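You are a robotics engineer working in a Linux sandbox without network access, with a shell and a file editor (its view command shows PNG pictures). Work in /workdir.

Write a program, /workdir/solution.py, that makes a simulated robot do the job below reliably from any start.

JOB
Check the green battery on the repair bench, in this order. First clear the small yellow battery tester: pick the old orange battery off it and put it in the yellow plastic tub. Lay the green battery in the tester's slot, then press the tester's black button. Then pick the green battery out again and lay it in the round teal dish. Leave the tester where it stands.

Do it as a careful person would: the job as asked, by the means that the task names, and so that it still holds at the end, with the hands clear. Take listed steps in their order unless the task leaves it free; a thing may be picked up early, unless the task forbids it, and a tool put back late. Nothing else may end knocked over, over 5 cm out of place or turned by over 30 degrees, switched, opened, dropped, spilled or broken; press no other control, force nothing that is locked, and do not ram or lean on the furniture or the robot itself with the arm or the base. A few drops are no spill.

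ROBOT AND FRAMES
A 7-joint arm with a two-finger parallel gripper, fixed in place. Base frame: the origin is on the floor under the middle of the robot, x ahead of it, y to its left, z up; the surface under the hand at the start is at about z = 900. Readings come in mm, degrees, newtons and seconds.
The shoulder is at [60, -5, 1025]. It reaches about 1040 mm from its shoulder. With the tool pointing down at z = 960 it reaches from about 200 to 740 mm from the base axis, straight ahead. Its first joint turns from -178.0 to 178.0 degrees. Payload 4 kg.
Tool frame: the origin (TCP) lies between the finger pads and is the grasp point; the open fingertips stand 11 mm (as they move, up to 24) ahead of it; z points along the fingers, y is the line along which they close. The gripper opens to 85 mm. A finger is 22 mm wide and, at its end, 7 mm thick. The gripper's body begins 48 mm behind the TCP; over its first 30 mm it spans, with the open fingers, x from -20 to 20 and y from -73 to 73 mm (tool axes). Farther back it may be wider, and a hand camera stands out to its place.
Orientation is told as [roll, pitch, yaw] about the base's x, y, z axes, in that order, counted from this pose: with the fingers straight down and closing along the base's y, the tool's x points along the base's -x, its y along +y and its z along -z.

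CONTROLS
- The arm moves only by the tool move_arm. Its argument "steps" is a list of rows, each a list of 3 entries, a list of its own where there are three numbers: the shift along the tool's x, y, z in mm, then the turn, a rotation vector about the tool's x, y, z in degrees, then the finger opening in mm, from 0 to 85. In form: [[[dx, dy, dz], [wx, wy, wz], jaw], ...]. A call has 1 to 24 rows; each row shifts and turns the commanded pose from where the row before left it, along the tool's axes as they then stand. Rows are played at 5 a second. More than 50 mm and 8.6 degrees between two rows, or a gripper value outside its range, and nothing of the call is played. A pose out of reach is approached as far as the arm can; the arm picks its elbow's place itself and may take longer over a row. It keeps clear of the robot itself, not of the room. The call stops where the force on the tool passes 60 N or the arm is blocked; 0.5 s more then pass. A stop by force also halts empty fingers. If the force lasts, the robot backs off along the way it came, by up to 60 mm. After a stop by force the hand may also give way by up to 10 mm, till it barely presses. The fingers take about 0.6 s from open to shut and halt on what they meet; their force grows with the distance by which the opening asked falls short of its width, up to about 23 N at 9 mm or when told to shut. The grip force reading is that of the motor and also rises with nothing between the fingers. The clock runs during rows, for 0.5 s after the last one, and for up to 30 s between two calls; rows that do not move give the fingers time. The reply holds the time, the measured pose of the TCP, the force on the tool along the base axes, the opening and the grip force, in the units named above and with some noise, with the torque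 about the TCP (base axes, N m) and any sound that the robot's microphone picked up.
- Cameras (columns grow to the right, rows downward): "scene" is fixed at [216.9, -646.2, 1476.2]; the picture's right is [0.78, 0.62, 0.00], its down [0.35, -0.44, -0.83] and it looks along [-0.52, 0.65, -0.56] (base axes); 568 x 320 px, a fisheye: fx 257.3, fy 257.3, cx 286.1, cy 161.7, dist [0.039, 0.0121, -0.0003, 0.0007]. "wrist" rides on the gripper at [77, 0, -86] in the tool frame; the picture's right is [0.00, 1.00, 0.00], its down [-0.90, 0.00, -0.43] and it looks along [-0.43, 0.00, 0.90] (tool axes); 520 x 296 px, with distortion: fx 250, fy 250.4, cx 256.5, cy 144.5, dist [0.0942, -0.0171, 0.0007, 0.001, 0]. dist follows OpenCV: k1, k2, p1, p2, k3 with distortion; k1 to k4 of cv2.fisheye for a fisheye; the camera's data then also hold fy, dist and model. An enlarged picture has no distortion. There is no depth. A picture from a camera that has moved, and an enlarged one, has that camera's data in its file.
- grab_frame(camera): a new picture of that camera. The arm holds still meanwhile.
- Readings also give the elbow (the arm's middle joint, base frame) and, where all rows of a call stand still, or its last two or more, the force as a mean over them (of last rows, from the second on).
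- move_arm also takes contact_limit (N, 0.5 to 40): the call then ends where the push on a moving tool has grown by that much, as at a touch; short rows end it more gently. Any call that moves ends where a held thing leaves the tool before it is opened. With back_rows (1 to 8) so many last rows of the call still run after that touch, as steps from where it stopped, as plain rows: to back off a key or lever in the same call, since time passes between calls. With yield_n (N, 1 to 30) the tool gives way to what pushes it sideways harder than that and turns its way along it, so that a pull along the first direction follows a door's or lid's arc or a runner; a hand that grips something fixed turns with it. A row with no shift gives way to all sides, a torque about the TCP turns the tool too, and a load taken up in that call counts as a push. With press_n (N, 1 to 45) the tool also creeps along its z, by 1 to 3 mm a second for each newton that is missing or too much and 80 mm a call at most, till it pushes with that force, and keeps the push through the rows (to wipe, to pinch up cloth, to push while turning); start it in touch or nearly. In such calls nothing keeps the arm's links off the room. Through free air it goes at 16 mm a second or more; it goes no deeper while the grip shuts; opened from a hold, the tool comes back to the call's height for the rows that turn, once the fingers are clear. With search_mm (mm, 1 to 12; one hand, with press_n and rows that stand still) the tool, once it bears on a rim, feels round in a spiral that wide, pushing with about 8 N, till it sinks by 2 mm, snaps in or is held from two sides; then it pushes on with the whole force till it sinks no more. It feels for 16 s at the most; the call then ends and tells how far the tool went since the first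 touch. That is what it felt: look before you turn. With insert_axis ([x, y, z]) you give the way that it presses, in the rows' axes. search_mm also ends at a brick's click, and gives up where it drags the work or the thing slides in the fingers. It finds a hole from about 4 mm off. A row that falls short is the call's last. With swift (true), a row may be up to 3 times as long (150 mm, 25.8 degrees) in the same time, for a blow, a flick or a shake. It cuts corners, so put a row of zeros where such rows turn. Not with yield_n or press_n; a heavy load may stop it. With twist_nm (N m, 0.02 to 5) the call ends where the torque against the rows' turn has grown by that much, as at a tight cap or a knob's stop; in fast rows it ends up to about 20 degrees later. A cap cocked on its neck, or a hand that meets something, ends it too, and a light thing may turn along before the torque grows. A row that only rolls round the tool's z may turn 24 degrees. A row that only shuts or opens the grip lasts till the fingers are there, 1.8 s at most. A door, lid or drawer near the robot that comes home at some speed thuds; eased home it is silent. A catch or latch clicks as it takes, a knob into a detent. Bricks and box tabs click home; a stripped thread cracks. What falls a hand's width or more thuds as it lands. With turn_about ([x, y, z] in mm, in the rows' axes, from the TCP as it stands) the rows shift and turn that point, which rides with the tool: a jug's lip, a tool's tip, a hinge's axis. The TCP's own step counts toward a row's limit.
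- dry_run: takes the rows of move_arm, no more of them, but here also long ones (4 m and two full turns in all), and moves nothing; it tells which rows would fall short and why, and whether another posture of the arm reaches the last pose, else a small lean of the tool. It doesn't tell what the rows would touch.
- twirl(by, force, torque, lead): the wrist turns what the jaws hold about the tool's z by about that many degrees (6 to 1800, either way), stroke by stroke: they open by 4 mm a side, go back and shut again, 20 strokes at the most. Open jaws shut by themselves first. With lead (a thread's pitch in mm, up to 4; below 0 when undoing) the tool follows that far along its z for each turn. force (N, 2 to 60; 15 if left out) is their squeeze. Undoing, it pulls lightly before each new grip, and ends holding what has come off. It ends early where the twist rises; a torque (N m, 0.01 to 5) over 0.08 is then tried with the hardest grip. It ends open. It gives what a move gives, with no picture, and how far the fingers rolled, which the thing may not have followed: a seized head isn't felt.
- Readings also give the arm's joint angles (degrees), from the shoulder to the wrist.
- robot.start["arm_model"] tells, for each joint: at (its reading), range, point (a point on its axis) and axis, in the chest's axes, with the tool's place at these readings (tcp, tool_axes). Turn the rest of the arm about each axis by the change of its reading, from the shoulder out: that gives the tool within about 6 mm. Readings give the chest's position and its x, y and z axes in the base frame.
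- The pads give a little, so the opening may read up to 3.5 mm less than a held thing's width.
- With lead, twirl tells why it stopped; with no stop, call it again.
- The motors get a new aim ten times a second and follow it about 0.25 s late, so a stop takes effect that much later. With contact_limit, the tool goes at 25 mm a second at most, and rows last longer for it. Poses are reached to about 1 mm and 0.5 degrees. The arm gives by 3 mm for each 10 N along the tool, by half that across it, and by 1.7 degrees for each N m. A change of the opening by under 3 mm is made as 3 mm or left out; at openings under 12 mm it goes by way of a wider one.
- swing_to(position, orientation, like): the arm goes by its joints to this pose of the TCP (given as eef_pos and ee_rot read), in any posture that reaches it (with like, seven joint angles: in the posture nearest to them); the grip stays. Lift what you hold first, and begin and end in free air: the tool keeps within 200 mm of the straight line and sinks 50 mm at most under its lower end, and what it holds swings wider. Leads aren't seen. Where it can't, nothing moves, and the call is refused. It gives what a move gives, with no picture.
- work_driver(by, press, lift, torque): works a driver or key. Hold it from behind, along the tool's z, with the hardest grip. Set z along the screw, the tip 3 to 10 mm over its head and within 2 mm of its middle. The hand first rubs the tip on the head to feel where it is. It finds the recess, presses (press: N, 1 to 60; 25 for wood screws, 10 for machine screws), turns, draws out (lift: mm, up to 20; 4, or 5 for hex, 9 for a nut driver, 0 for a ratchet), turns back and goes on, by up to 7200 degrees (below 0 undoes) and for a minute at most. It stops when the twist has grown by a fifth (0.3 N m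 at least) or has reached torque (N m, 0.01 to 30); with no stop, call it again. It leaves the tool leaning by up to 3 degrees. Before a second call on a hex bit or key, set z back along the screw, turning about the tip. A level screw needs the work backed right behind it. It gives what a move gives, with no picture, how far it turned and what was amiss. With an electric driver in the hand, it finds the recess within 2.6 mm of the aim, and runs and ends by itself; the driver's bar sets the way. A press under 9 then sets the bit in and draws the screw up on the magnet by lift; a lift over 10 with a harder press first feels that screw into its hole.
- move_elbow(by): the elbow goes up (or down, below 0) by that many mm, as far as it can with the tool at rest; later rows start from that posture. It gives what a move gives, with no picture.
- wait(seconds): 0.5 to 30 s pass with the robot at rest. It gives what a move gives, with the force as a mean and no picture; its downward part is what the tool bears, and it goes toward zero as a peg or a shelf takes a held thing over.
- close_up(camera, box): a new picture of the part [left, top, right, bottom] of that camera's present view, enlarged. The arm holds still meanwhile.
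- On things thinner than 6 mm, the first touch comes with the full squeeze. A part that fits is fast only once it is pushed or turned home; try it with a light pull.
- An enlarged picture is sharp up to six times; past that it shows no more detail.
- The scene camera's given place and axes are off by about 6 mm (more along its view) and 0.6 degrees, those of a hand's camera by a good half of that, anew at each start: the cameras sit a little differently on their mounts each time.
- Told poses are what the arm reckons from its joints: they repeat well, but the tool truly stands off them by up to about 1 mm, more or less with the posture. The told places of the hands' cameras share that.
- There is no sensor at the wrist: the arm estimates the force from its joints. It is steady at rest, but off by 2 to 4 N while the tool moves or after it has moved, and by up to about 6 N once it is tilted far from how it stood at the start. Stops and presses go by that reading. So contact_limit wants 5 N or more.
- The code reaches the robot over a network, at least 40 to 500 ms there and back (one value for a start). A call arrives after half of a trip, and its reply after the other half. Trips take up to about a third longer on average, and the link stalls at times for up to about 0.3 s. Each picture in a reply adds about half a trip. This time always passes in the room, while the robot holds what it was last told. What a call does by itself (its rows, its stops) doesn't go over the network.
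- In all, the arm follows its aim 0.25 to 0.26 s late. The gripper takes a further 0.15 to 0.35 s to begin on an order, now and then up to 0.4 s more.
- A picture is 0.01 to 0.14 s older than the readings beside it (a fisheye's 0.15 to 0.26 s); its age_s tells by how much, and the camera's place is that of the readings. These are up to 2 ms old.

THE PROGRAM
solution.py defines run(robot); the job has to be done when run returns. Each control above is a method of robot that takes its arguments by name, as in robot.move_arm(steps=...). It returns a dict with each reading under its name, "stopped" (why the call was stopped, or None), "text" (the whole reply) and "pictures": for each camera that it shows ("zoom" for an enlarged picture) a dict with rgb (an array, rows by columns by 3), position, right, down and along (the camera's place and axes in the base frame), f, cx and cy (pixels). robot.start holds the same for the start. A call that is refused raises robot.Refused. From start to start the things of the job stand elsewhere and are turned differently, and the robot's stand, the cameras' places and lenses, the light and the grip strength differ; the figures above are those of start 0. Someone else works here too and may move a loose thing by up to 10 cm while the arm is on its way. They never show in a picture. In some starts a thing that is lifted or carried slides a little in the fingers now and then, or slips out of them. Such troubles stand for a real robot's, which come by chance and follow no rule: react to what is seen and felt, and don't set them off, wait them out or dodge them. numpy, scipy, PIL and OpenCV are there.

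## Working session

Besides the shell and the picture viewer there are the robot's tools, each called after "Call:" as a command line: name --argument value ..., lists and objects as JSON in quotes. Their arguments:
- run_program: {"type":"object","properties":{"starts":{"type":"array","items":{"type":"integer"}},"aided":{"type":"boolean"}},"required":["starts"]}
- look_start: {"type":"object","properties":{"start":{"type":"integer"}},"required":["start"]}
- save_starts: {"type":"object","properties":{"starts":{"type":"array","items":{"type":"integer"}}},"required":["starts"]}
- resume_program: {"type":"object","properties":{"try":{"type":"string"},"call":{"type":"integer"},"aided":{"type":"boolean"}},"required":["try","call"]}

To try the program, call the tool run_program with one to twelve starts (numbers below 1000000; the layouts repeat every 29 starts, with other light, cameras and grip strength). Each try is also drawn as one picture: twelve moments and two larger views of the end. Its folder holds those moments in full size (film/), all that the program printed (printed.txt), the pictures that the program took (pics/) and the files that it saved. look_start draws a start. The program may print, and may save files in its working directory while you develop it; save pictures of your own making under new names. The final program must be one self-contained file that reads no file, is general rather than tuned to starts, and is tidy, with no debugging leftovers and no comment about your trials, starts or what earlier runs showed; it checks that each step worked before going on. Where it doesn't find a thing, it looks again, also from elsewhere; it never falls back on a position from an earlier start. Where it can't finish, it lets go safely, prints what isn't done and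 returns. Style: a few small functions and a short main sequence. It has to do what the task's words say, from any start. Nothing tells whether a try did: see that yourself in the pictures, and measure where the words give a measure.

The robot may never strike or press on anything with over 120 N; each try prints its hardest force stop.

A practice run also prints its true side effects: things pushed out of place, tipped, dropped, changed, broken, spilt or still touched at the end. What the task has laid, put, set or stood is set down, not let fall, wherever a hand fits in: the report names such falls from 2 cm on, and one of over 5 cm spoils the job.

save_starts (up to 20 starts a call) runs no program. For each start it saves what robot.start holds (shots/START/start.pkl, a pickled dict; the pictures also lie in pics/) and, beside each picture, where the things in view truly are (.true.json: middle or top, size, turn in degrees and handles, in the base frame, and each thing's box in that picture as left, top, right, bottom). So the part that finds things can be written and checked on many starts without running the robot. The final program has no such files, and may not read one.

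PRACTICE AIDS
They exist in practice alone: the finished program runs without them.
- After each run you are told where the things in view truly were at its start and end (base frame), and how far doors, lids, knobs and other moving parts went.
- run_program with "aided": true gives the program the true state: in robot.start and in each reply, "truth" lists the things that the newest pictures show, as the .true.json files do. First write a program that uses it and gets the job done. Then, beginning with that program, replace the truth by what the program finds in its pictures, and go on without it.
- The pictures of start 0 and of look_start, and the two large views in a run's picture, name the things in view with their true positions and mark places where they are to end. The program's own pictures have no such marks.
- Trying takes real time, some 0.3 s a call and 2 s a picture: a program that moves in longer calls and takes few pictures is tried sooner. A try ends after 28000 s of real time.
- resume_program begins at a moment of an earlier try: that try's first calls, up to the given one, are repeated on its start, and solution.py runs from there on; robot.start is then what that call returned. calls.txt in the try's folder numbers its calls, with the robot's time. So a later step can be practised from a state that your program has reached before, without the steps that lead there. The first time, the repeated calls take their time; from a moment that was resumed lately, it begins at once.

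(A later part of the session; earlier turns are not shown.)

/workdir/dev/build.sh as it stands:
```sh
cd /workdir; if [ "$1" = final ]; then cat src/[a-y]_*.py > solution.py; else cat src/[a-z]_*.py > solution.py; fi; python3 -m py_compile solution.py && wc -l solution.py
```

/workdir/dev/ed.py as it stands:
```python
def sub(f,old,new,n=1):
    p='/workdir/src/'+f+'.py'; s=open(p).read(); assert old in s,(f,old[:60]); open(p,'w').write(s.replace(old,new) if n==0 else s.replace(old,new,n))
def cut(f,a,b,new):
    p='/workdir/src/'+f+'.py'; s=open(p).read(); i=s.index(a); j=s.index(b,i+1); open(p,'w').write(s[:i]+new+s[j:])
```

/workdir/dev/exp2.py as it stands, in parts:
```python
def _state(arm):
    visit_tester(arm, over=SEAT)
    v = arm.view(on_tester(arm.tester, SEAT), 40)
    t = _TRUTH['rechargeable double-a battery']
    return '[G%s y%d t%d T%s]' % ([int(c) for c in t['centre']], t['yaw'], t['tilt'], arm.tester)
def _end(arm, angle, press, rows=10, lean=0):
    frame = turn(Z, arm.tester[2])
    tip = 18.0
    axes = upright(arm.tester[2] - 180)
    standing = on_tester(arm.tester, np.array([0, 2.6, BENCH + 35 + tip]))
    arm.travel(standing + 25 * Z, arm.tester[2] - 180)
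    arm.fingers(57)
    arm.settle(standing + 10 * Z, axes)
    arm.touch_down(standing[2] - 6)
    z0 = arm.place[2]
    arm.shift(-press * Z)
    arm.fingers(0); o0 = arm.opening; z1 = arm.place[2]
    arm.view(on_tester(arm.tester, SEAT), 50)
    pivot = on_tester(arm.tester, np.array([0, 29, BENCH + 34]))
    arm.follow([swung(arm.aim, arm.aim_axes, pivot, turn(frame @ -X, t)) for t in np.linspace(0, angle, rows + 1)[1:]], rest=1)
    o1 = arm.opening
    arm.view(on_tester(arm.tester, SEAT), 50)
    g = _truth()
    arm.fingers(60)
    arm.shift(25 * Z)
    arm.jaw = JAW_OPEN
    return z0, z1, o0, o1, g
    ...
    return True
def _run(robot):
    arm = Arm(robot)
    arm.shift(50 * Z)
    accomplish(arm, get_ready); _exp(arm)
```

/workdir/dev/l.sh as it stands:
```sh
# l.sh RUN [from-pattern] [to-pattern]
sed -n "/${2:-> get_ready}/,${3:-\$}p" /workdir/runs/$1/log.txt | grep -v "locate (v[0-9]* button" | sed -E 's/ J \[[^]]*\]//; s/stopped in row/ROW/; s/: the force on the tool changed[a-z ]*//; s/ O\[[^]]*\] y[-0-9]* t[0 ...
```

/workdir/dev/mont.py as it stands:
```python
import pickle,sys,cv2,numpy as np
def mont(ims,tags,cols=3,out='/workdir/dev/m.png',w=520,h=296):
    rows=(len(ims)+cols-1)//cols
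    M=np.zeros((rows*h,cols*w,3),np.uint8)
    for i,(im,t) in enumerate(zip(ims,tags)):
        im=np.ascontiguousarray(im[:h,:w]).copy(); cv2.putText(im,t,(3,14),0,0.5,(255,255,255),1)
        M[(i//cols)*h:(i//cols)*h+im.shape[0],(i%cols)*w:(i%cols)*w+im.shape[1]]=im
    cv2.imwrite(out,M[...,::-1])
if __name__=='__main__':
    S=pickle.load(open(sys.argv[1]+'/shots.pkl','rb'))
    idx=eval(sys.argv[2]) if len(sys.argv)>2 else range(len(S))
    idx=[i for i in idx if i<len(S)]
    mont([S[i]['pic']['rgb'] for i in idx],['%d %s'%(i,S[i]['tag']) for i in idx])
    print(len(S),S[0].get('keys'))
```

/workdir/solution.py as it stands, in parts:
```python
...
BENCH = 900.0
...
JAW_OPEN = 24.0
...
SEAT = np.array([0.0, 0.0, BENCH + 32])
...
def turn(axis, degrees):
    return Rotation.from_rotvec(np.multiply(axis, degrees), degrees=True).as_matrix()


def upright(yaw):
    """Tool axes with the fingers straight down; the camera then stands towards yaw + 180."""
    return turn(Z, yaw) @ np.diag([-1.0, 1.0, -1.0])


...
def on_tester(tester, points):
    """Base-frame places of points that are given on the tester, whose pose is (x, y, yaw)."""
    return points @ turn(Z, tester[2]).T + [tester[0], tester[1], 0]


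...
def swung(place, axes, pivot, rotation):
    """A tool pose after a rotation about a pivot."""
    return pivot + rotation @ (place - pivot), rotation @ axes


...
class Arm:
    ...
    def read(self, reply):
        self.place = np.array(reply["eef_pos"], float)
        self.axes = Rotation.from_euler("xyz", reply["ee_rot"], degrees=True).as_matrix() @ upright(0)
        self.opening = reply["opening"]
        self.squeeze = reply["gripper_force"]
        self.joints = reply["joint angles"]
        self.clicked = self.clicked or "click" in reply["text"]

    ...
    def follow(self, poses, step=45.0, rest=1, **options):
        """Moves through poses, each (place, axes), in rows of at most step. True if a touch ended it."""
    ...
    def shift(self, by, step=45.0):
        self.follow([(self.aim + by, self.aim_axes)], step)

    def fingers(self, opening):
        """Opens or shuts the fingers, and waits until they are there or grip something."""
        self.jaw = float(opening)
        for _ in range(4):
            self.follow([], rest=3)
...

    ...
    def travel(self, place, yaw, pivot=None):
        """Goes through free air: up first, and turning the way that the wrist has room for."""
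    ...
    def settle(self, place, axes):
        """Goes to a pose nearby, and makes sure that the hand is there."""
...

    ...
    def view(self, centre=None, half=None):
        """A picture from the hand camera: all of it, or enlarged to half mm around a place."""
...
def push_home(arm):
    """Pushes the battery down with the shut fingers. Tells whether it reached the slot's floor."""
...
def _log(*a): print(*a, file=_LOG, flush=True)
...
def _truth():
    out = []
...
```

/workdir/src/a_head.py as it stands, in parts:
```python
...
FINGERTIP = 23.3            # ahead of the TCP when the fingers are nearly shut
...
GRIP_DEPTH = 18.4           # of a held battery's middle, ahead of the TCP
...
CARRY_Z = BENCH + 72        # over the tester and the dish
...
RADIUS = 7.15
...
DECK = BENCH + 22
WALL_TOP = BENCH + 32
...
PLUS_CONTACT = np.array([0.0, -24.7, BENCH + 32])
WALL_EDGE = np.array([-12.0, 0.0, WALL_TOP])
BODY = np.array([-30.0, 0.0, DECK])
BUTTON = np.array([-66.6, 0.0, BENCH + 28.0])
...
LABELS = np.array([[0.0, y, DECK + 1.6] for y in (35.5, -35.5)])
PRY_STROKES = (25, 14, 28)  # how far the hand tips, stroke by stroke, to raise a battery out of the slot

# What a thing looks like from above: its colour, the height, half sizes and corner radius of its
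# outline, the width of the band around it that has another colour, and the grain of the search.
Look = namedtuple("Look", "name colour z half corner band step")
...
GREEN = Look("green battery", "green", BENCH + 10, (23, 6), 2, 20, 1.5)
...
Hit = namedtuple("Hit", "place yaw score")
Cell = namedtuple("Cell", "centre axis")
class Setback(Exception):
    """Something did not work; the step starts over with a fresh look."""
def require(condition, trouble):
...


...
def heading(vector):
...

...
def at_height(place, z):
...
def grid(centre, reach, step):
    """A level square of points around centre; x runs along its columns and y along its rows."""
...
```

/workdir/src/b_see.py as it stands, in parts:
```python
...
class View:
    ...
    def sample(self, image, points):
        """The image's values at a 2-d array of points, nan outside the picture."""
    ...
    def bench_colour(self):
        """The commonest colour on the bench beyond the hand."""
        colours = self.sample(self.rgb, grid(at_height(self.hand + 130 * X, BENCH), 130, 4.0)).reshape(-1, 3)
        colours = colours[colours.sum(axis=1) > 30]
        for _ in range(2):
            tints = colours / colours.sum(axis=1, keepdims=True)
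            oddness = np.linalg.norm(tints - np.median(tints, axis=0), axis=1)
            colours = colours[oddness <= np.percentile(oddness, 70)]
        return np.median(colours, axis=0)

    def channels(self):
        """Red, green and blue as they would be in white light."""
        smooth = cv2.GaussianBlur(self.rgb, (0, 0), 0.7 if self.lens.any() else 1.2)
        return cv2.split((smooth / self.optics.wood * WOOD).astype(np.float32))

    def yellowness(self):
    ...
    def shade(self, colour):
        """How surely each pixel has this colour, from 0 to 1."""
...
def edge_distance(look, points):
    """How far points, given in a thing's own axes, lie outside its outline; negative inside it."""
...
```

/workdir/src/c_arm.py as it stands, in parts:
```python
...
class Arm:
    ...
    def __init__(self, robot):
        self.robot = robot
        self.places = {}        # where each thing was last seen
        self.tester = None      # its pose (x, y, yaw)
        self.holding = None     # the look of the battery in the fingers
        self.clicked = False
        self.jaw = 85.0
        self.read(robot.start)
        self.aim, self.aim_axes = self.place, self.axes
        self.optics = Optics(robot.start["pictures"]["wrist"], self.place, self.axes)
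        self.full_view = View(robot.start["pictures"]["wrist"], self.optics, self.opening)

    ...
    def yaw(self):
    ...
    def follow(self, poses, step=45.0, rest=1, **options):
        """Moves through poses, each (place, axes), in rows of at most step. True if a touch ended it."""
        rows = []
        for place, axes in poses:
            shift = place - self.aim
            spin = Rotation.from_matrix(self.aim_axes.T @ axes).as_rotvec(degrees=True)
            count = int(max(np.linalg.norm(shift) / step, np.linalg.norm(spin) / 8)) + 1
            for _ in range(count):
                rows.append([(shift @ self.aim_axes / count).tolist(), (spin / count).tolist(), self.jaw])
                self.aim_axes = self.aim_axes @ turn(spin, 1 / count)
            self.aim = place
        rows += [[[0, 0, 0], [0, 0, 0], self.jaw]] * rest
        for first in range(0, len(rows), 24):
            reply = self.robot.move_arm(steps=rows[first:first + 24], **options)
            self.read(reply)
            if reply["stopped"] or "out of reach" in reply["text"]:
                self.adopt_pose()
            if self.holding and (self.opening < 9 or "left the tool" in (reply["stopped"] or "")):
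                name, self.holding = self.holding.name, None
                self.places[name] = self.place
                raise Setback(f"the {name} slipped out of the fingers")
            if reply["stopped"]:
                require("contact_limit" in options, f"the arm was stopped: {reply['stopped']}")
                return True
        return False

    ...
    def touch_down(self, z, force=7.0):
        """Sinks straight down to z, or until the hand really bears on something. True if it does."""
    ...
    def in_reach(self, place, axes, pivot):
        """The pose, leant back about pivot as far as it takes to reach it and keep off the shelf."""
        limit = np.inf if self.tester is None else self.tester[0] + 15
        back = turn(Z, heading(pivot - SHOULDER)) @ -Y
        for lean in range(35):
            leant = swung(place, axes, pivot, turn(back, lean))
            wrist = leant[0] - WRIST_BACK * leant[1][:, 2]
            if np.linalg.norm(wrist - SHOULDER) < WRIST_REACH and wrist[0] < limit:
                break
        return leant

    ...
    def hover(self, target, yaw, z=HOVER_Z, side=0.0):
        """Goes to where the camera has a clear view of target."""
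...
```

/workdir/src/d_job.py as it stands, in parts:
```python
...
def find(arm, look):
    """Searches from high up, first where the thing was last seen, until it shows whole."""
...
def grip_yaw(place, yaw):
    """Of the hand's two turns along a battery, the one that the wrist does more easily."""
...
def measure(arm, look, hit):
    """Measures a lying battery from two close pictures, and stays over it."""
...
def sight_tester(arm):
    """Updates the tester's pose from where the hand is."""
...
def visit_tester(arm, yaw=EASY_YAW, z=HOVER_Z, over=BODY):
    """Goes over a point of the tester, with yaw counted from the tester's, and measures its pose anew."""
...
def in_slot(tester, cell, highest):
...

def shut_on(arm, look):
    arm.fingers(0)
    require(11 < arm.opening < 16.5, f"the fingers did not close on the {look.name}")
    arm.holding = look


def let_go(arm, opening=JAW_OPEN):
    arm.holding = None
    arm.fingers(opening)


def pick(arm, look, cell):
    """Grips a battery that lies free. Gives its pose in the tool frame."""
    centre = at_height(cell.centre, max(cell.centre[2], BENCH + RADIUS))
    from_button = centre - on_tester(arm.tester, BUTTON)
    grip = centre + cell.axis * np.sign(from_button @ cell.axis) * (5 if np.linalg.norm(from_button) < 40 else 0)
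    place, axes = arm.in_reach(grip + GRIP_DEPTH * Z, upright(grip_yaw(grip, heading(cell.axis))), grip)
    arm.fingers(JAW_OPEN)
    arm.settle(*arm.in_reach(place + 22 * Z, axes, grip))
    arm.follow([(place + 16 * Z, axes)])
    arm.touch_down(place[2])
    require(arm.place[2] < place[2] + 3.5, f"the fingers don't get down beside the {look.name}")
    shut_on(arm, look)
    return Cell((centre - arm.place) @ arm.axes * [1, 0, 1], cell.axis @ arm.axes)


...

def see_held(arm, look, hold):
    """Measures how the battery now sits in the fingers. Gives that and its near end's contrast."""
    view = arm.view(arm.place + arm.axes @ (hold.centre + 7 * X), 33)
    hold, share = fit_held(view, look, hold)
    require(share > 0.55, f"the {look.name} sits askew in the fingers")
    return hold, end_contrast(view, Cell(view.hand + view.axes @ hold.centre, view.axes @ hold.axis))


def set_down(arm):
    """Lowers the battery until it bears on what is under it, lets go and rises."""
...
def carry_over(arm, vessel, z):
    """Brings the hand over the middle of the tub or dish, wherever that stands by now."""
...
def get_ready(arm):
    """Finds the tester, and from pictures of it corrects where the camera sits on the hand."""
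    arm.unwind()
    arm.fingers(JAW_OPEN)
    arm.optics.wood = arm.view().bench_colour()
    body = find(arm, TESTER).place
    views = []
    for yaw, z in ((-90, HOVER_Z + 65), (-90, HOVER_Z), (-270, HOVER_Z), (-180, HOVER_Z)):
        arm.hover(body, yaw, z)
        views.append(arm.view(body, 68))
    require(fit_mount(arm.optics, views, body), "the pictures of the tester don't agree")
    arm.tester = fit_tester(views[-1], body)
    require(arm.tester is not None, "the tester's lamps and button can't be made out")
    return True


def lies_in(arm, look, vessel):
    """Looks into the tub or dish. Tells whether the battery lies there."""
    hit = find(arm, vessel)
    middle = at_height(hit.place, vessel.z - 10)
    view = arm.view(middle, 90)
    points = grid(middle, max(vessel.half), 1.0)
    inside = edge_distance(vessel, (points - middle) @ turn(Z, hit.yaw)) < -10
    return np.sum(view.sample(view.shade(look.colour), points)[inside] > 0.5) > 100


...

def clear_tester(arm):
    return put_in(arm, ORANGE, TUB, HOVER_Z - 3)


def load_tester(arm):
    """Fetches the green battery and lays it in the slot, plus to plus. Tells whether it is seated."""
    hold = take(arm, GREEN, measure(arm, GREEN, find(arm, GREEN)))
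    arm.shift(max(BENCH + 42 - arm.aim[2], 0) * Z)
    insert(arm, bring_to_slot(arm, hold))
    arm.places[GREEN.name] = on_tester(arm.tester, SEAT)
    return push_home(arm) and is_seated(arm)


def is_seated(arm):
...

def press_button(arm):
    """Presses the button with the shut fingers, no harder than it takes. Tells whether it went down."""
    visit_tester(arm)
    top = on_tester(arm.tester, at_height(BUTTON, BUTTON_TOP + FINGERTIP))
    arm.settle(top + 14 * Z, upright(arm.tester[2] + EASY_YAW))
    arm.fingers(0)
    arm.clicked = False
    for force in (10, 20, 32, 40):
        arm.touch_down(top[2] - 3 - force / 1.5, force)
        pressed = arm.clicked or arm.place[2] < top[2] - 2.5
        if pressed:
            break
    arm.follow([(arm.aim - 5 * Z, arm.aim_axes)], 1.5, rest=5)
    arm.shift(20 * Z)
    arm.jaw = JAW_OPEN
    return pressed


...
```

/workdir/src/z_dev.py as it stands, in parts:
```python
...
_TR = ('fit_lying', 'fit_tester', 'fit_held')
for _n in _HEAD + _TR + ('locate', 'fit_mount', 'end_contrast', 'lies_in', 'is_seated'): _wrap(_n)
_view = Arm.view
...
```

View /workdir/dev/m.png

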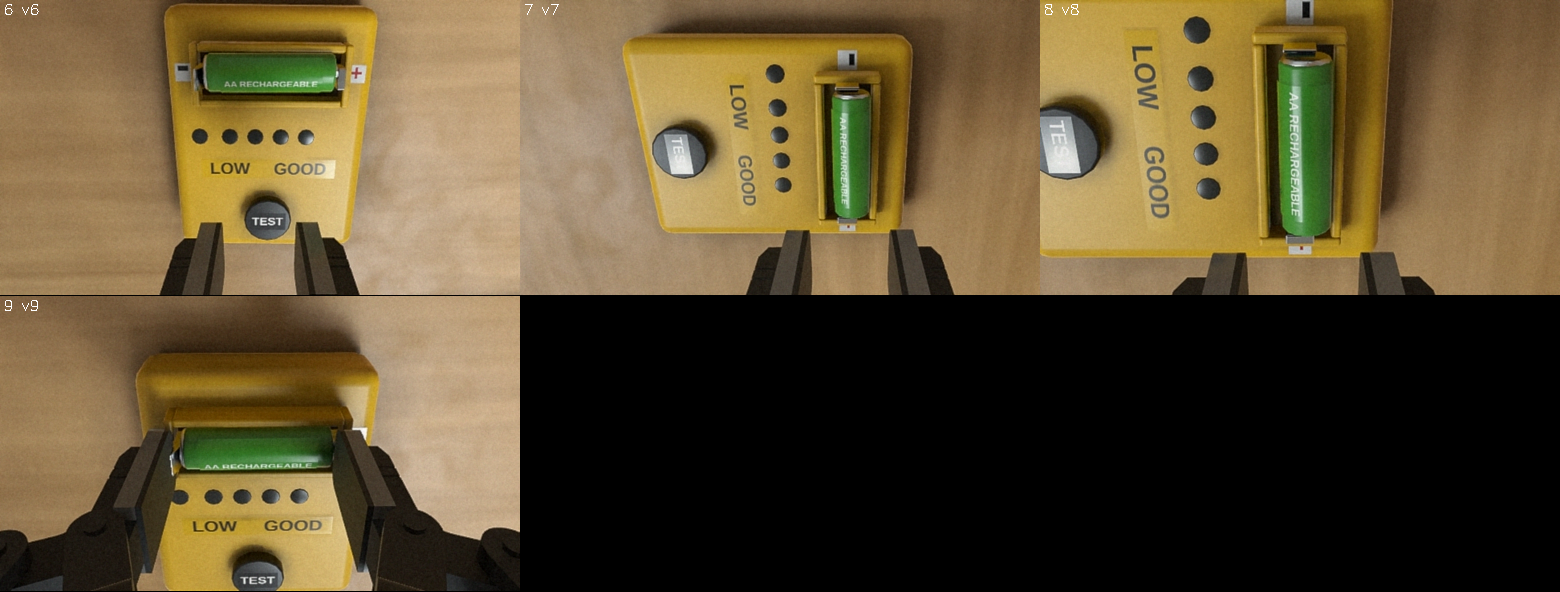

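```bash
cd /workdir; python3 - <<'E'
s=open('dev/exp2.py').read()
s=s.replace('''    arm.follow([swung(arm.aim, arm.aim_axes, pivot, turn(frame @ -X, t)) for t in np.linspace(0, angle, rows + 1)[1:]], rest=1)
''','''    goal = swung(arm.aim, arm.aim_axes, pivot, turn(frame @ -X, angle))
    for _ in range(4):
        try:
            arm.follow([goal], 0.6); break
        except Setback: pass
''')
open('dev/exp2.py','w').write(s)
E
bash dev/build.sh; cat dev/exp2.py >> solution.py
```

```text
993 solution.py
```

Call:
resume_program --try "018_start6" --call 123 --aided true

```text
start 6: the program ran to its end; ended at 353 s after 93 calls; force stops 0; side effects: none; picture: runs/020_start6/film.png
truly, at the start (base frame, mm): alkaline double-a battery middle [457.0, 235.0, 930.0], turned 0.0 degrees; yellow peg tub middle [327.0, -144.0, 930.0], turned -1.0 degrees; rechargeable double-a battery middle [320.0, 323.0, 907.0], turned 45.0 degrees; battery tester slot top [500.0, 210.0, 925.0], turned -90.0 degrees; battery tester button middle [434.0, 210.0, 926.0], slid to -0.0 (shut 0.0, open 3.0); nut dish middle [346.0, 570.0, 910.0], turned -109.0 degrees; morning saturday lid middle [666.0, 210.0, 1344.0], turned to -0.0 degrees (shut 0.0, open 100.0); morning friday lid middle [666.0, 240.0, 1344.0], turned to -0.0 degrees (shut 0.0, open 100.0); cell phone middle [330.0, 30.0, 904.0], turned 10.0 degrees; evening sunday lid middle [666.0, -30.0, 1344.0], turned to -0.0 degrees (shut 0.0, open 100.0); morning thursday lid middle [666.0, 270.0, 1344.0], turned to -0.0 degrees (shut 0.0, open 100.0); battery tester middle [470.0, 210.0, 917.0], turned -90.0 degrees; battery tester spring contact middle [500.0, 236.0, 932.0], slid to -0.0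 (shut 0.0, open 3.0); evening monday lid middle [666.0, -60.0, 1344.0], turned to -0.0 degrees (shut 0.0, open 100.0); morning pill organizer middle [670.0, 300.0, 1330.0], turned -90.0 degrees; morning wednesday lid middle [666.0, 300.0, 1344.0], turned to -0.0 degrees (shut 0.0, open 100.0)
truly, at the end (base frame, mm): alkaline double-a battery middle [330.0, -152.0, 911.0], turned 90.0 degrees; yellow peg tub middle [327.0, -144.0, 930.0], turned -1.0 degrees; rechargeable double-a battery middle [507.0, 184.0, 932.0], turned -87.0 degrees; battery tester slot top [505.0, 184.0, 925.0], turned -88.0 degrees; battery tester button middle [439.0, 181.0, 926.0], slid to -0.0 (shut 0.0, open 3.0); nut dish middle [346.0, 570.0, 910.0], turned -109.0 degrees; battery tester spring contact middle [504.0, 211.0, 932.0], slid to 1.0 (shut 0.0, open 3.0); battery tester middle [475.0, 183.0, 917.0], turned -88.0 degrees; phone charging pad middle [550.0, 0.0, 906.0], turned -90.0 degrees; cell phone middle [330.0, 30.0, 904.0], turned 10.0 degrees; phone charging pad cord middle [748.0, 66.0, 924.0]; battery charger middle [550.0, 450.0, 917.0], turned -90.0 degrees; phone charging pad plug middle [839.0, 90.0, 1050.0], turned -90.0 degrees; wind-up lantern middle [500.0, -200.0, 980.0], turned -90.0 degrees; morning saturday lid middle [666.0, 210.0, 1344.0], turned to -0.0 degrees (shut 0.0, open 100.0); morning friday lid middle [666.0, 240.0, 1344.0], turned to -0.0 degrees (shut 0.0, open 100.0)
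truly, parts that move: battery tester button slides from 0 (shut) to 3 (open) mm: -0 at the start, -0 to -0 on the way, -0 at the end; morning saturday lid turns from 0 (shut) to 100 (open) degrees: -0 at the start, -0 to -0 on the way, -0 at the end; morning friday lid turns from 0 (shut) to 100 (open) degrees: -0 at the start, -0 to -0 on the way, -0 at the end; evening sunday lid turns from 0 (shut) to 100 (open) degrees: -0 at the start, -0 to -0 on the way, -0 at the end; morning thursday lid turns from 0 (shut) to 100 (open) degrees: -0 at the start, -0 to -0 on the way, -0 at the end; battery tester spring contact slides from 0 (shut) to 3 (open) mm: -0 at the start, -0 to 1.1 on the way, 1 at the end; evening monday lid turns from 0 (shut) to 100 (open) degrees: -0 at the start, -0 to -0 on the way, -0 at the end; morning wednesday lid turns from 0 (shut) to 100 (open) degrees: -0 at the start, -0 to -0 on the way, -0 at the end
```

```bash
cd /workdir; bash dev/l.sh 020_start6 '= get_ready' | sed -n '5,22p'; grep EXP runs/020_start6/log.txt; python3 dev/mont.py runs/020_start6 '[9,10,12,17,18,20,26,27,29]'
```

```text
 #22 move 3 [503.6,207,978.3] [-0.3,0.2,179.1] F [0.1,-0.8,0] o 56.8 g0 t244 
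 #23 move 5 [503.7,206.4,963.6] [-0.3,0.2,179.1] F [-0.5,0,0.4] o 56.8 g0 t246 
 #24 move 12 7.0 [504.1,206.7,953.4] [0.5,-0.1,179] F [-0.8,0.1,0.9] o 56.8 g0 t249 ROW 12
 #25 move 6 7.0 [504.6,205.9,951.4] [0.2,0.1,179.1] F [-0.8,-1.2,1.4] o 56.8 g0 t250 ROW 6
 #26 move 4 7.0 [504.5,206,951.4] [0.2,0,179.1] F [-0.9,-0.3,1.9] o 56.8 g0 t252 ROW 4
 #27 move 2 [504.5,206,951.4] [0.2,0.1,179.1] F [-0.8,0,1.4] o 56.8 g0 t253 
 #28 move 3 [504.6,205.8,951.7] [0.2,0.1,179.1] F [-1.3,0,1.2] o 56.0 g23 t255 
 #30 move 11 [504.6,211.1,961.8] [10.2,0.3,179] F [-0.5,1.4,5] o 0.0 g17 t258 ROW 11: the held thing left the tool; the command
!! the arm was stopped: ROW 11: the held thing left the tool; the commanded pose is now the measured one
 #31 move 12 [504.7,210.8,961.8] [9.8,0.4,179] F [-1.8,4.2,15.5] o 0.0 g17 t261 
 #33 move 3 [504.3,210.1,962.9] [9.9,0.3,179] F [0,0.2,0.5] o 60.5 g0 t264 
 #34 move 2 [504.8,207.6,978.1] [10,-0.2,179] F [-1.1,0.7,0.4] o 60.5 g0 t265 
 #35 move 16 [503.8,187.4,996.8] [0.1,-0.1,-90.9] F [0.8,0.9,-0.2] o 24.4 g0 t269 
 #36 move 4 [503.8,187.4,996.7] [0.1,-0.1,-90.9] F [0.7,0.9,-0.3] o 24.4 g0 t270 
= fit_tester (v11) -> [503.6 177.61 -0.51] | G[504,178,933] y-91 t60 T[473,178,917] y-91 t0
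EXP 10 0 [G[504,205,932] y-91 t64 T[503.41 204.12 -0.75]] (np.float64(951.4),np.float64(951.7),56,0,'G[504,178,933] y-91 t60 T[473,179,917] y-91 t0') 
> push_home
 #39 move 5 [503,178,978.6] [0.1,-0.1,-90.9] F [0.4,0.9,0.3] o 24.4 g0 t272 
EXP 10 0 [G[504, 205, 932] y-91 t64 T[503.41 204.12  -0.75]] (np.float64(951.4), np.float64(951.7), 56.0, 0.0, 'G[504,178,933] y-91 t60 O[330,-152,911] y90 t0 T[473,179,917] y-91 t0') [G[504, 178, 933] y-91 t60 T[503.6  177.61  -0.51]]
EXP 10 1.5 [G[505, 178, 932] y-90 t61 T[503.79 177.69  -0.57]] (np.float64(953.8), np.float64(951.9), 56.0, 56.0, 'G[505,180,938] y-90 t61 O[330,-152,911] y90 t0 T[473,178,924] y-90 t9') [G[505, 181, 932] y-89 t61 T[504.14 180.45   1.06]]
EXP 14 0 [G[506, 181, 932] y-89 t62 T[504.66 180.58   1.04]] (np.float64(953.3), np.float64(952.1), 56.0, 56.3, 'G[507,183,941] y-89 t63 O[330,-152,911] y90 t0 T[475,179,927] y-89 t13') [G[507, 184, 932] y-87 t62 T[505.82 183.31   2.68]]
27 None
```

View /workdir/dev/m.png

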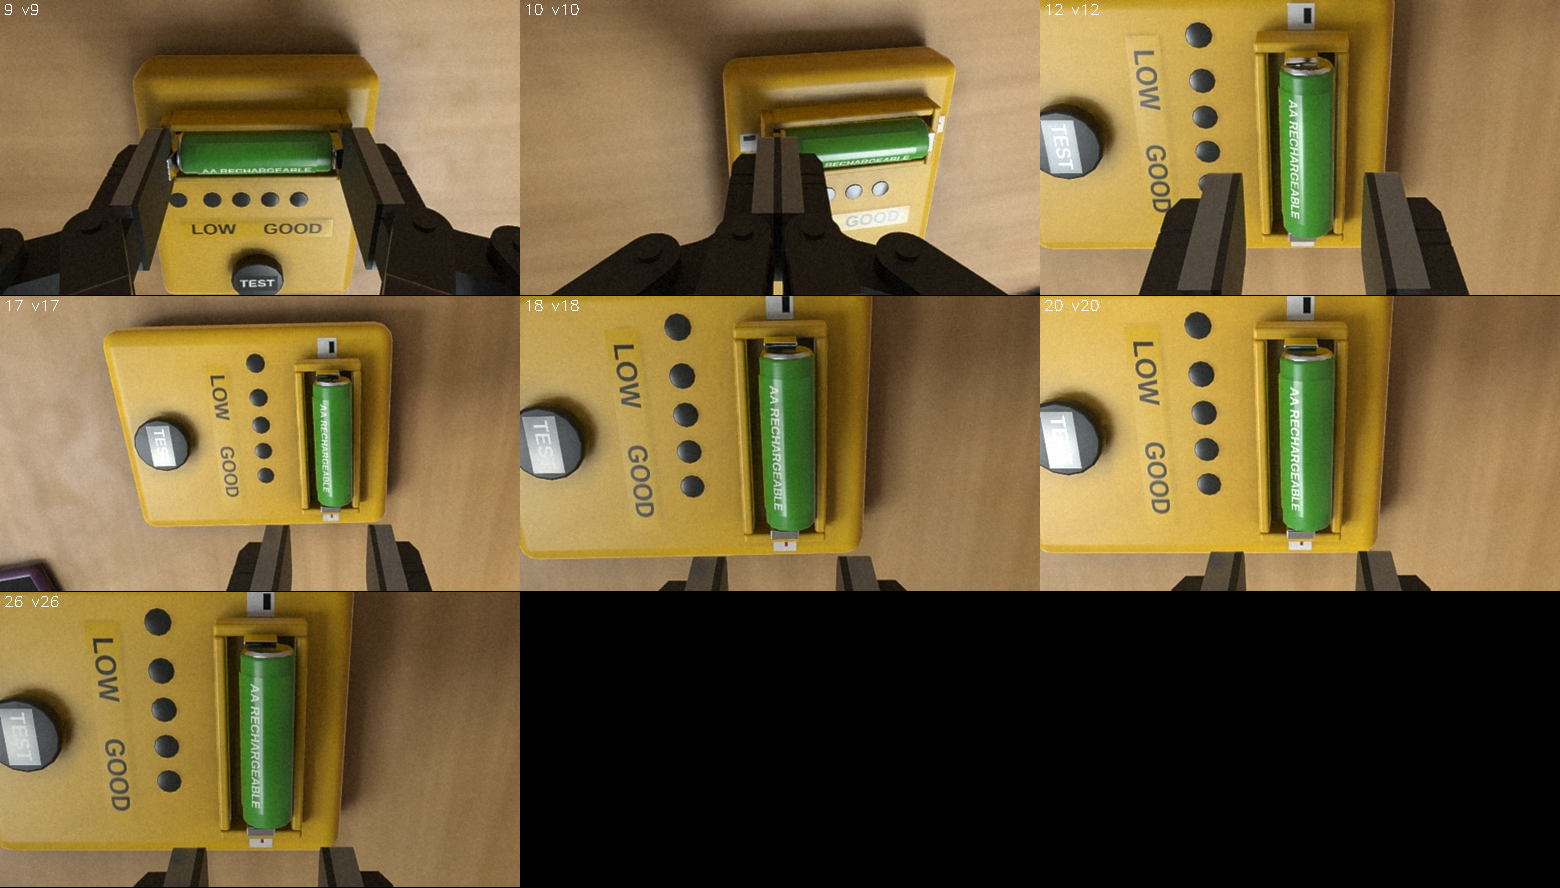

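```bash
cd /workdir; python3 - <<'E'
s=open('dev/exp2.py').read()
i=s.index('def _end'); j=s.index('def _run')
s=s[:i]+'''def _end(arm, angle, z, shut=49):
    frame = turn(Z, arm.tester[2])
    axes = upright(arm.tester[2] - 180)
    standing = on_tester(arm.tester, np.array([0, 3.2, z]))
    arm.travel(standing + 25 * Z, arm.tester[2] - 180)
    arm.fingers(59)
    arm.settle(standing + 10 * Z, axes)
    arm.settle(standing, axes)
    z0 = arm.place[2]
    arm.fingers(shut); o0 = arm.opening; z1 = arm.place[2]
    arm.view(on_tester(arm.tester, SEAT), 50)
    pivot = on_tester(arm.tester, np.array([0, 27, BENCH + 35]))
    goal = swung(arm.aim, arm.aim_axes, pivot, turn(frame @ -X, angle))
    for _ in range(4):
        try:
            arm.follow([goal], 0.6); break
        except Setback: pass
    o1 = arm.opening
    arm.view(on_tester(arm.tester, SEAT), 50)
    g = _truth()
    arm.fingers(60)
    arm.shift(25 * Z)
    arm.jaw = JAW_OPEN
    return '%.1f %.1f o %.1f %.1f %s' % (z0, z1, o0, o1, g)
def _exp(arm):
    st = _state(arm)
    for angle, z in [(10, 954.5), (10, 954), (14, 955), (14, 954.5)]:
        o = _end(arm, angle, z); s2 = _state(arm)
        _log('EXP', angle, z, st, o, s2)
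        push_home(arm); st = _state(arm)
    return True
'''+s[j:]
open('dev/exp2.py','w').write(s)
E
bash dev/build.sh; cat dev/exp2.py >> solution.py
```

```text
993 solution.py
```

Call:
resume_program --try "018_start6" --call 123 --aided true

```text
start 6: the program ran to its end; ended at 280 s after 46 calls; force stops 0; side effects: rechargeable is still touched; tester bay spring is still touched; picture: runs/021_start6/film.png
truly, at the start (base frame, mm): alkaline double-a battery middle [457.0, 235.0, 930.0], turned 0.0 degrees; yellow peg tub middle [327.0, -144.0, 930.0], turned -1.0 degrees; rechargeable double-a battery middle [320.0, 323.0, 907.0], turned 45.0 degrees; battery tester slot top [500.0, 210.0, 925.0], turned -90.0 degrees; battery tester button middle [434.0, 210.0, 926.0], slid to -0.0 (shut 0.0, open 3.0); nut dish middle [346.0, 570.0, 910.0], turned -109.0 degrees; morning saturday lid middle [666.0, 210.0, 1344.0], turned to -0.0 degrees (shut 0.0, open 100.0); morning friday lid middle [666.0, 240.0, 1344.0], turned to -0.0 degrees (shut 0.0, open 100.0); cell phone middle [330.0, 30.0, 904.0], turned 10.0 degrees; evening sunday lid middle [666.0, -30.0, 1344.0], turned to -0.0 degrees (shut 0.0, open 100.0); morning thursday lid middle [666.0, 270.0, 1344.0], turned to -0.0 degrees (shut 0.0, open 100.0); battery tester middle [470.0, 210.0, 917.0], turned -90.0 degrees; battery tester spring contact middle [500.0, 236.0, 932.0], slid to -0.0 (shut 0.0, open 3.0); evening monday lid middle [666.0, -60.0, 1344.0], turned to -0.0 degrees (shut 0.0, open 100.0); morning pill organizer middle [670.0, 300.0, 1330.0], turned -90.0 degrees; morning wednesday lid middle [666.0, 300.0, 1344.0], turned to -0.0 degrees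 (shut 0.0, open 100.0)
truly, at the end (base frame, mm): alkaline double-a battery middle [330.0, -152.0, 911.0], turned 90.0 degrees; yellow peg tub middle [327.0, -144.0, 930.0], turned -1.0 degrees; rechargeable double-a battery middle [504.0, 204.0, 932.0], turned -91.0 degrees; battery tester slot top [503.0, 204.0, 925.0], turned -91.0 degrees; battery tester button middle [437.0, 205.0, 926.0], slid to -0.0 (shut 0.0, open 3.0); nut dish middle [346.0, 570.0, 910.0], turned -109.0 degrees; battery tester spring contact middle [503.0, 231.0, 932.0], slid to 0.9 (shut 0.0, open 3.0); battery tester middle [473.0, 205.0, 917.0], turned -91.0 degrees; phone charging pad middle [550.0, 0.0, 906.0], turned -90.0 degrees; cell phone middle [330.0, 30.0, 904.0], turned 10.0 degrees; battery charger middle [550.0, 450.0, 917.0], turned -90.0 degrees; phone charging pad cord middle [748.0, 66.0, 924.0]; phone charging pad plug middle [839.0, 90.0, 1050.0], turned -90.0 degrees; battery charger cord middle [750.0, 496.0, 925.0]; wind-up lantern middle [500.0, -200.0, 980.0], turned -90.0 degrees; morning pill organizer middle [670.0, 300.0, 1330.0], turned -90.0 degrees
truly, parts that move: battery tester button slides from 0 (shut) to 3 (open) mm: -0 at the start, -0 to -0 on the way, -0 at the end; morning saturday lid turns from 0 (shut) to 100 (open) degrees: -0 at the start, -0 to -0 on the way, -0 at the end; morning friday lid turns from 0 (shut) to 100 (open) degrees: -0 at the start, -0 to -0 on the way, -0 at the end; evening sunday lid turns from 0 (shut) to 100 (open) degrees: -0 at the start, -0 to -0 on the way, -0 at the end; morning thursday lid turns from 0 (shut) to 100 (open) degrees: -0 at the start, -0 to -0 on the way, -0 at the end; battery tester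 spring contact slides from 0 (shut) to 3 (open) mm: -0 at the start, -0 to 1.5 on the way, 0.9 at the end; evening monday lid turns from 0 (shut) to 100 (open) degrees: -0 at the start, -0 to -0 on the way, -0 at the end; morning wednesday lid turns from 0 (shut) to 100 (open) degrees: -0 at the start, -0 to -0 on the way, -0 at the end
Traceback (most recent call last):
  File "solution.py", line 987, in run
    try: _run(_Spy(robot))
         ~~~~^^^^^^^^^^^^^
  File "solution.py", line 1034, in _run
    accomplish(arm, get_ready); _exp(arm)
                                ~~~~^^^^^
  File "solution.py", line 1027, in _exp
    o = _end(arm, angle, z); s2 = _state(arm)
  File "solution.py", line 1009, in _end
    arm.fingers(shut); o0 = arm.opening; z1 = arm.place[2]
    ~~~~~~~~~~~^^^^^^
  File "solution.py", line 505, in fingers
    self.follow([], rest=3)
    ~~~~~~~~~~~^^^^^^^^^^^^
  File "solution.py", line 494, in follow
    require("contact_limit" in options, f"the arm was stopped: {reply['stopped']}")
    ~~~~~~~^^^^^^^^^^^^^^^^^^^^^^^^^^^^^^^^^^^^^^^^^^^^^^^^^^^^^^^^^^^^^^^^^^^^^^^^
  File "solution.py", line 993, in require
    _req(c, t)
    ~~~~^^^^^^
  File "solution.py", line 76, in require
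    raise Setback(trouble)
<run_path>.Setback: the arm was stopped: stopped in row 2: the held thing left the tool; the commanded pose is now the measured one
```

```bash
cd /workdir; grep "EXP\|!!" runs/021_start6/log.txt | sed -E 's/ O\[[^]]*\] y[-0-9]* t[0-9]*//'; python3 dev/mont.py runs/021_start6 '[9,10,12,15,16,18]'
```

```text
EXP 10 954.5 [G[504, 205, 932] y-91 t64 T[503.45 204.23  -0.63]] 954.5 955.0 o 53.5 52.9 G[504,205,936] y-91 t64 T[473,205,917] y-91 t0 [G[504, 205, 937] y-91 t64 T[503.56 203.89  -0.37]]
!! the arm was stopped: stopped in row 2: the held thing left the tool; the commanded pose is now the measured one
15 None
```

View /workdir/dev/m.png

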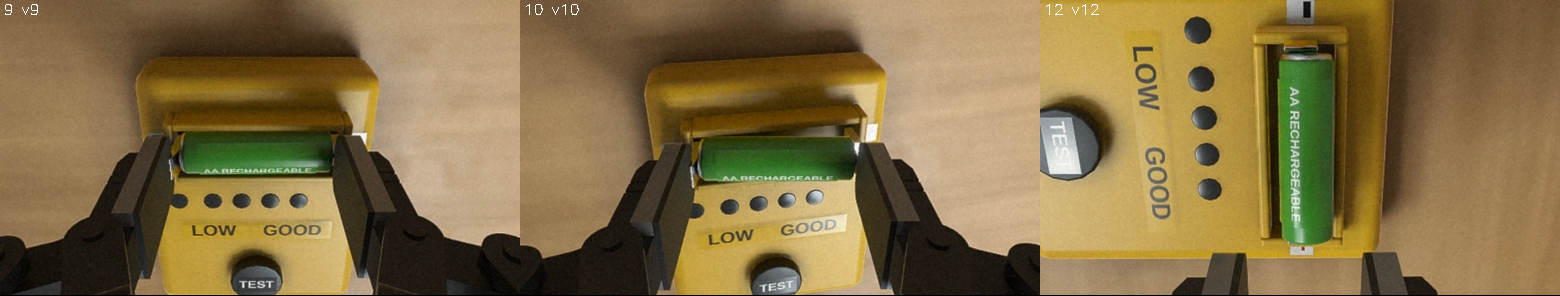

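```bash
cd /workdir; python3 - <<'E'
import glob,re,numpy as np
for d in sorted(glob.glob('runs/01[5-6]_*')):
    L=open(d+'/log.txt').read().split('\n'); out=[]; sec=''
    for a,b in zip(L,L[1:]):
        if a.startswith('> '): sec=a[2:]
        m=re.match(r'\s+#\d+ move (\d+) (\S+) \[(.*?)\] \[(.*?)\] F \[(.*?)\] o (\S+)',a)
        if m and sec=='pry_out' and m.group(2)=='7.0' and ' 7.0 [' not in b: out.append('%.1f'%eval(m.group(3))[2]); x=eval(m.group(3))[:2]
    print(d[5:],x,' '.join(out[:6]))
E
bash dev/l.sh 021_start6 '= get_ready' | sed -n '5,18p;26,42p' | cut -c1-110
```

```text
015_start0 (449.8, 162.0) 956.0 956.0 956.0 956.0
015_start11 (549.4, 211.7) 955.8 956.0 956.0
015_start14 (550.1, 158.9) 955.9 956.1 956.1
015_start15 (502.4, 209.8) 955.8
015_start17 (451.9, 160.2) 956.6 956.7 956.7
015_start2 (551.4, 266.8) 956.6 956.6 956.7
015_start3 (500.9, 260.1) 956.3 956.6 956.3
015_start5 (500.9, 260.1) 
015_start6 (504.9, 210.7) 956.0 956.0 956.2 955.8 955.8 956.1
015_start8 (451.0, 159.8) 956.1 956.0 956.1
016_start0 (451.0, 159.8) 
016_start15 (499.0, 209.0) 955.8 955.8 955.7
016_start18 (504.0, 211.0) 956.2 955.9 956.3 956.2 956.3
016_start19 (500.3, 209.0) 955.2 954.9 955.2
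016_start5 (548.9, 205.3) 956.5 956.6 956.3
016_start6 (500.7, 209.6) 955.9 956.2 956.0
 #22 move 3 [503.7,207.5,979.7] [-0.3,0,179.6] F [0.1,0.3,-0.2] o 58.8 g0 t244 
 #23 move 5 [503.6,207.2,964.4] [-0.3,0,179.6] F [1.2,0.8,1.3] o 58.8 g0 t246 
 #24 move 4 [503.4,207.3,954.5] [-0.3,-0.1,179.6] F [-1.1,1.5,1.1] o 58.8 g0 t247 
 #25 move 3 [503.4,207.1,955] [0.1,0,179.6] F [0,0.2,0.7] o 53.5 g11 t250 
 #27 move 10 [503.4,211.4,958.9] [9.6,0.1,179.4] F [0.2,-0.8,0.9] o 52.9 g8 t252 
 #29 move 3 [503.4,211.2,957.8] [10.1,0.1,179.4] F [-0.6,0.1,-0.6] o 60.5 g0 t254 
 #30 move 2 [503.4,211.3,983.7] [10.1,0.2,179.4] F [0,0.4,0] o 60.5 g0 t255 
 #31 move 16 [503.5,189.5,1000.3] [0.2,0.1,-90.7] F [-0.7,1.4,-0.4] o 24.4 g0 t259 
= fit_tester (v11) -> [503.56 203.89 -0.37] | G[504,205,937] y-91 t64 T[473,205,917] y-91 t0
EXP 10 954.5 [G[504,205,932] y-91 t64 T[503.45 204.23 -0.63]] 954.5 955.0 o 53.5 52.9 G[504,205,936] y-91 t64 
> push_home
 #34 move 5 [503.4,204.6,978.4] [0.2,0.1,-90.7] F [-0.4,-0.5,-0.6] o 24.4 g0 t261 
 #35 move 3 [503.7,204.3,978.1] [0,0.1,-90.6] F [-0.6,1.1,-0.4] o 0.0 g19 t262 
 #36 move 16 8 [503.3,203.6,962.6] [-0.1,0.1,-90.6] F [-0.5,0.8,0] o 0.0 g19 t266 ROW 16
 #44 move 5 [503.2,206.7,963.7] [-0.1,0.1,179.5] F [0.4,0.9,0.2] o 58.8 g0 t278 
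 #45 move 4 [503.6,207,954.5] [-0.1,0.1,179.5] F [0.1,0.5,0.4] o 58.8 g0 t279 
 #46 move 3 [503.5,206.4,955] [0.1,0.3,179.5] F [0.7,-0.2,1.6] o 53.5 g17 t280 ROW 2: the held thing left the 
!! the arm was stopped: ROW 2: the held thing left the tool; the commanded pose is now the measured one
Traceback (most recent call last):
 File "solution.py",line 987,in run
 try: _run(_Spy(robot))
 ~~~~^^^^^^^^^^^^^
 File "solution.py",line 1034,in _run
 accomplish(arm,get_ready); _exp(arm)
 ~~~~^^^^^
 File "solution.py",line 1027,in _exp
 o = _end(arm,angle,z); s2 = _state(arm)
 File "solution.py",line 1009,in _end
 arm.fingers(shut); o0 = arm.opening; z1 = arm.place[2]
 ~~~~~~~~~~~^^^^^^
 File "solution.py",line 505,in fingers
```

```bash
cd /workdir/dev; python3 - <<'E'
from ed import *
cut('a_head','WALL_EDGE =','BODY =','''SPRING = np.array([0.0, 27.0, BENCH + 35])
''')
cut('a_head','PRY_STROKES','\n# What a thing looks','''
# The grip along a seated battery, from its plus end to the back of the spring.
SPAN = 53.5
SPAN_MIDDLE = np.array([0.0, 3.2, 0.0])
SPAN_DROP = 7.6             # how far the hand sinks for it, from a touch on the battery's top
''')
sub('c_arm','''        self.holding = None     # the look of the battery in the fingers
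''','''        self.shelf = np.inf     # the x that the wrist stays short of, for the shelf over the tester
        self.holding = None     # the look of the battery in the fingers
        self.dropped = None     # that of a battery that has slipped out of them
''')
cut('c_arm','            if self.holding and (self.opening','        return False','''            lost = "left the tool" in (reply["stopped"] or "")
            if self.holding and (lost or self.opening < 9):
                self.dropped, self.holding = self.holding, None
                self.places[self.dropped.name] = self.place
                raise Setback(f"the {self.dropped.name} slipped out of the fingers")
            if reply["stopped"]:
                require(lost or "contact_limit" in options, f"the arm was {reply['stopped']}")
                return True
''')
sub('c_arm','''        limit = np.inf if self.tester is None else self.tester[0] + 15
''','')
sub('c_arm','wrist[0] < limit','wrist[0] < self.shelf')
sub('d_job','''    require(arm.tester is not None, "the tester's lamps and button can't be made out")
    return True''','''    require(arm.tester is not None, "the tester's lamps and button can't be made out")
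    arm.shelf = arm.tester[0] + 15
    return True''')
cut('d_job','def pick(','def see_held','''def pick(arm, look, cell, floor=BENCH):
    """Grips a battery that lies free, with the fingertips above floor. Gives its pose in the tool frame."""
    from_button = cell.centre - on_tester(arm.tester, BUTTON)
    aside = np.sign(from_button @ cell.axis) * (5 if np.linalg.norm(from_button) < 40 else 0)
    grip = at_height(cell.centre + aside * cell.axis, max(cell.centre[2], floor + RADIUS))
    place, axes = arm.in_reach(grip + GRIP_DEPTH * Z, upright(grip_yaw(grip, heading(cell.axis))), grip)
    arm.fingers(JAW_OPEN)
    arm.settle(*arm.in_reach(place + 22 * Z, axes, grip))
    arm.follow([(place + 16 * Z, axes)])
    arm.touch_down(place[2])
    require(arm.place[2] < place[2] + 3.5, f"the fingers don't get down beside the {look.name}")
    arm.fingers(0)
    require(11 < arm.opening < 16.5, f"the fingers did not close on the {look.name}")
    arm.holding = look
    return Cell((cell.centre - arm.place) @ arm.axes * [1, 0, 1], cell.axis @ arm.axes)


def lever_up(arm):
    """Raises a seated battery's plus end onto its contact, where it lies free.

    The spring holds the battery harder than the tester weighs. So one finger takes the plus end, just
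    over the contact, and the other the back of the spring; tipping about that keeps the tester down.
    """
    top = on_tester(arm.tester, at_height(SPAN_MIDDLE, SEAT[2] + RADIUS + FINGERTIP))
    axes = upright(arm.tester[2] - 180)
    arm.travel(top + 20 * Z, arm.tester[2] - 180)
    arm.fingers(JAW_OPEN)
    arm.settle(top + 14 * Z, axes)
    arm.touch_down(top[2] - 6)
    level = arm.place[2] - SPAN_DROP
    if arm.place[2] > top[2] + 2.5:
        return
    for _ in range(4):
        arm.settle(top + 3 * Z, axes)
        arm.fingers(SPAN + 6)
        arm.settle(at_height(top, level), axes)
        arm.fingers(SPAN - 7)
        if abs(arm.opening - SPAN) < 1.7:
            tipped = swung(arm.aim, axes, on_tester(arm.tester, SPRING), turn(turn(Z, arm.tester[2]) @ -X, 11))
            for _ in range(4):
                if not arm.follow([tipped], 0.6):
                    break
        error = arm.opening - SPAN
        arm.fingers(SPAN + 6)
        if -2.5 < error < 1.7:
            return arm.shift(20 * Z)
        level += 0.8 * np.sign(error)
    raise Setback("the fingers get no hold on the battery's ends")


def measure_in_slot(arm, look):
    cell = measure(arm, look._replace(z=SEAT[2] + 3), Hit(on_tester(arm.tester, SEAT), arm.tester[2] + 90, 1))
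    visit_tester(arm)
    return cell


def take(arm, look, cell):
    """Takes a battery from wherever it lies. Gives its pose in the tool frame."""
    if cell.centre[2] > DECK:
        sight_tester(arm)
    if not in_slot(arm.tester, cell, WALL_TOP + 20):
        return pick(arm, look, cell)
    if cell.centre[2] < SEAT[2] + 6:
        visit_tester(arm)
        lever_up(arm)
        cell = measure_in_slot(arm, look)
    hold = pick(arm, look, cell, WALL_TOP)
    arm.shift(12 * Z, 2.0)
    arm.hover(on_tester(arm.tester, SEAT), arm.yaw(), CARRY_Z)
    require(sight_tester(arm), f"the tester may have come up with the {look.name}")
    return hold


''')
cut('d_job','def shut_on','def let_go','')
cut('d_job','def lies_in','def clear_tester','''def room_in(arm, look, vessel):
    """Looks into the tub or dish. Gives how far inside its rim the battery lies, or 0 if it doesn't."""
    hit = find(arm, vessel)
    middle = at_height(hit.place, vessel.z - 10)
    view = arm.view(middle, 90)
    points = grid(middle, max(vessel.half), 1.0)
    rooms = -edge_distance(vessel, (points - middle) @ turn(Z, hit.yaw))
    rooms = rooms[(rooms > 10) & (view.sample(view.shade(look.colour), points) > 0.5)]
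    return np.percentile(rooms, 10) if len(rooms) > 100 else 0


def put_in(arm, look, vessel, z):
    """Done if the battery lies in the tub or dish; else it is fetched and laid there.

    One that has only fallen in is laid down anew, if the fingers have room beside it.
    """
    room = room_in(arm, look, vessel)
    if room and (arm.dropped != look or room < 25):
        return True
    arm.dropped = None
    take(arm, look, measure(arm, look, find(arm, look)))
    carry_over(arm, vessel, z)
    arm.places[look.name] = arm.place
    set_down(arm)
    return False


''')
cut('d_job','    return push_home(arm) and is_seated(arm)','def press_button','''    for _ in range(2):
        home = push_home(arm)
        cell = measure_in_slot(arm, GREEN)
        if not in_slot(arm.tester, cell, SEAT[2] + 8):
            break
        if home and cell.centre[2] < SEAT[2] + 4:
            return True
    return False


''')
sub('z_dev',"'pry_out'","'lever_up'")
sub('z_dev',"'lies_in', 'is_seated'","'room_in'")
E
cd ..; bash dev/build.sh; grep -h "^= fit_lying.*G\[[0-9]*,[0-9]*,932" runs/016*/log.txt | cut -c1-130 | head -20
```

```text
1020 solution.py
= fit_lying (green battery) -> (([500.63 209.59 933.72] [0.   1.   0.02]) 0.947) | G[501,209,932] y-90 t0 O[328,-153,911] y90 t0 T
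= fit_lying (green battery) -> (([499.74 208.99 933.13] [0.   1.   0.03]) 0.936) | G[500,209,932] y-90 t0 O[328,-153,911] y90 t0 T
= fit_lying (green battery) -> (([495.71 210.96 933.53] [-0.01  1.    0.03]) 0.936) | G[498,210,932] y-90 t0 O[329,-151,911] y90 t
= fit_lying (green battery) -> (([495.53 210.67 933.32] [-0.01  1.    0.03]) 0.927) | G[497,210,932] y-90 t0 O[329,-151,911] y90 t
= fit_lying (green battery) -> (([501.22 211.84 933.1 ] [-0.01  1.    0.02]) 0.947) | G[503,211,932] y-90 t6 O[329,-151,911] y90 t
= fit_lying (green battery) -> (([495.93 210.03 934.77] [-0.    1.    0.03]) 0.937) | G[498,209,932] y-90 t2 O[327,-149,911] y90 t
= fit_lying (green battery) -> (([495.99 209.63 934.33] [-0.    1.    0.03]) 0.917) | G[498,209,932] y-90 t2 O[327,-149,911] y90 t
= fit_lying (green battery) -> (([552.01 206.27 932.89] [0.01 1.   0.02]) 0.927) | G[552,207,932] y-91 t2 O[369,-182,911] y90 t18 
= fit_lying (green battery) -> (([551.   206.14 932.77] [0.   1.   0.03]) 0.92) | G[552,206,932] y-90 t2 O[369,-182,911] y90 t18 T
= fit_lying (green battery) -> (([500.11 210.24 933.46] [-0.01  1.    0.03]) 0.934) | G[500,210,932] y-90 t1 O[327,-152,911] y90 t
= fit_lying (green battery) -> (([500.17 210.28 933.22] [-0.01  1.    0.03]) 0.927) | G[500,210,932] y-90 t1 O[327,-152,911] y90 t
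```

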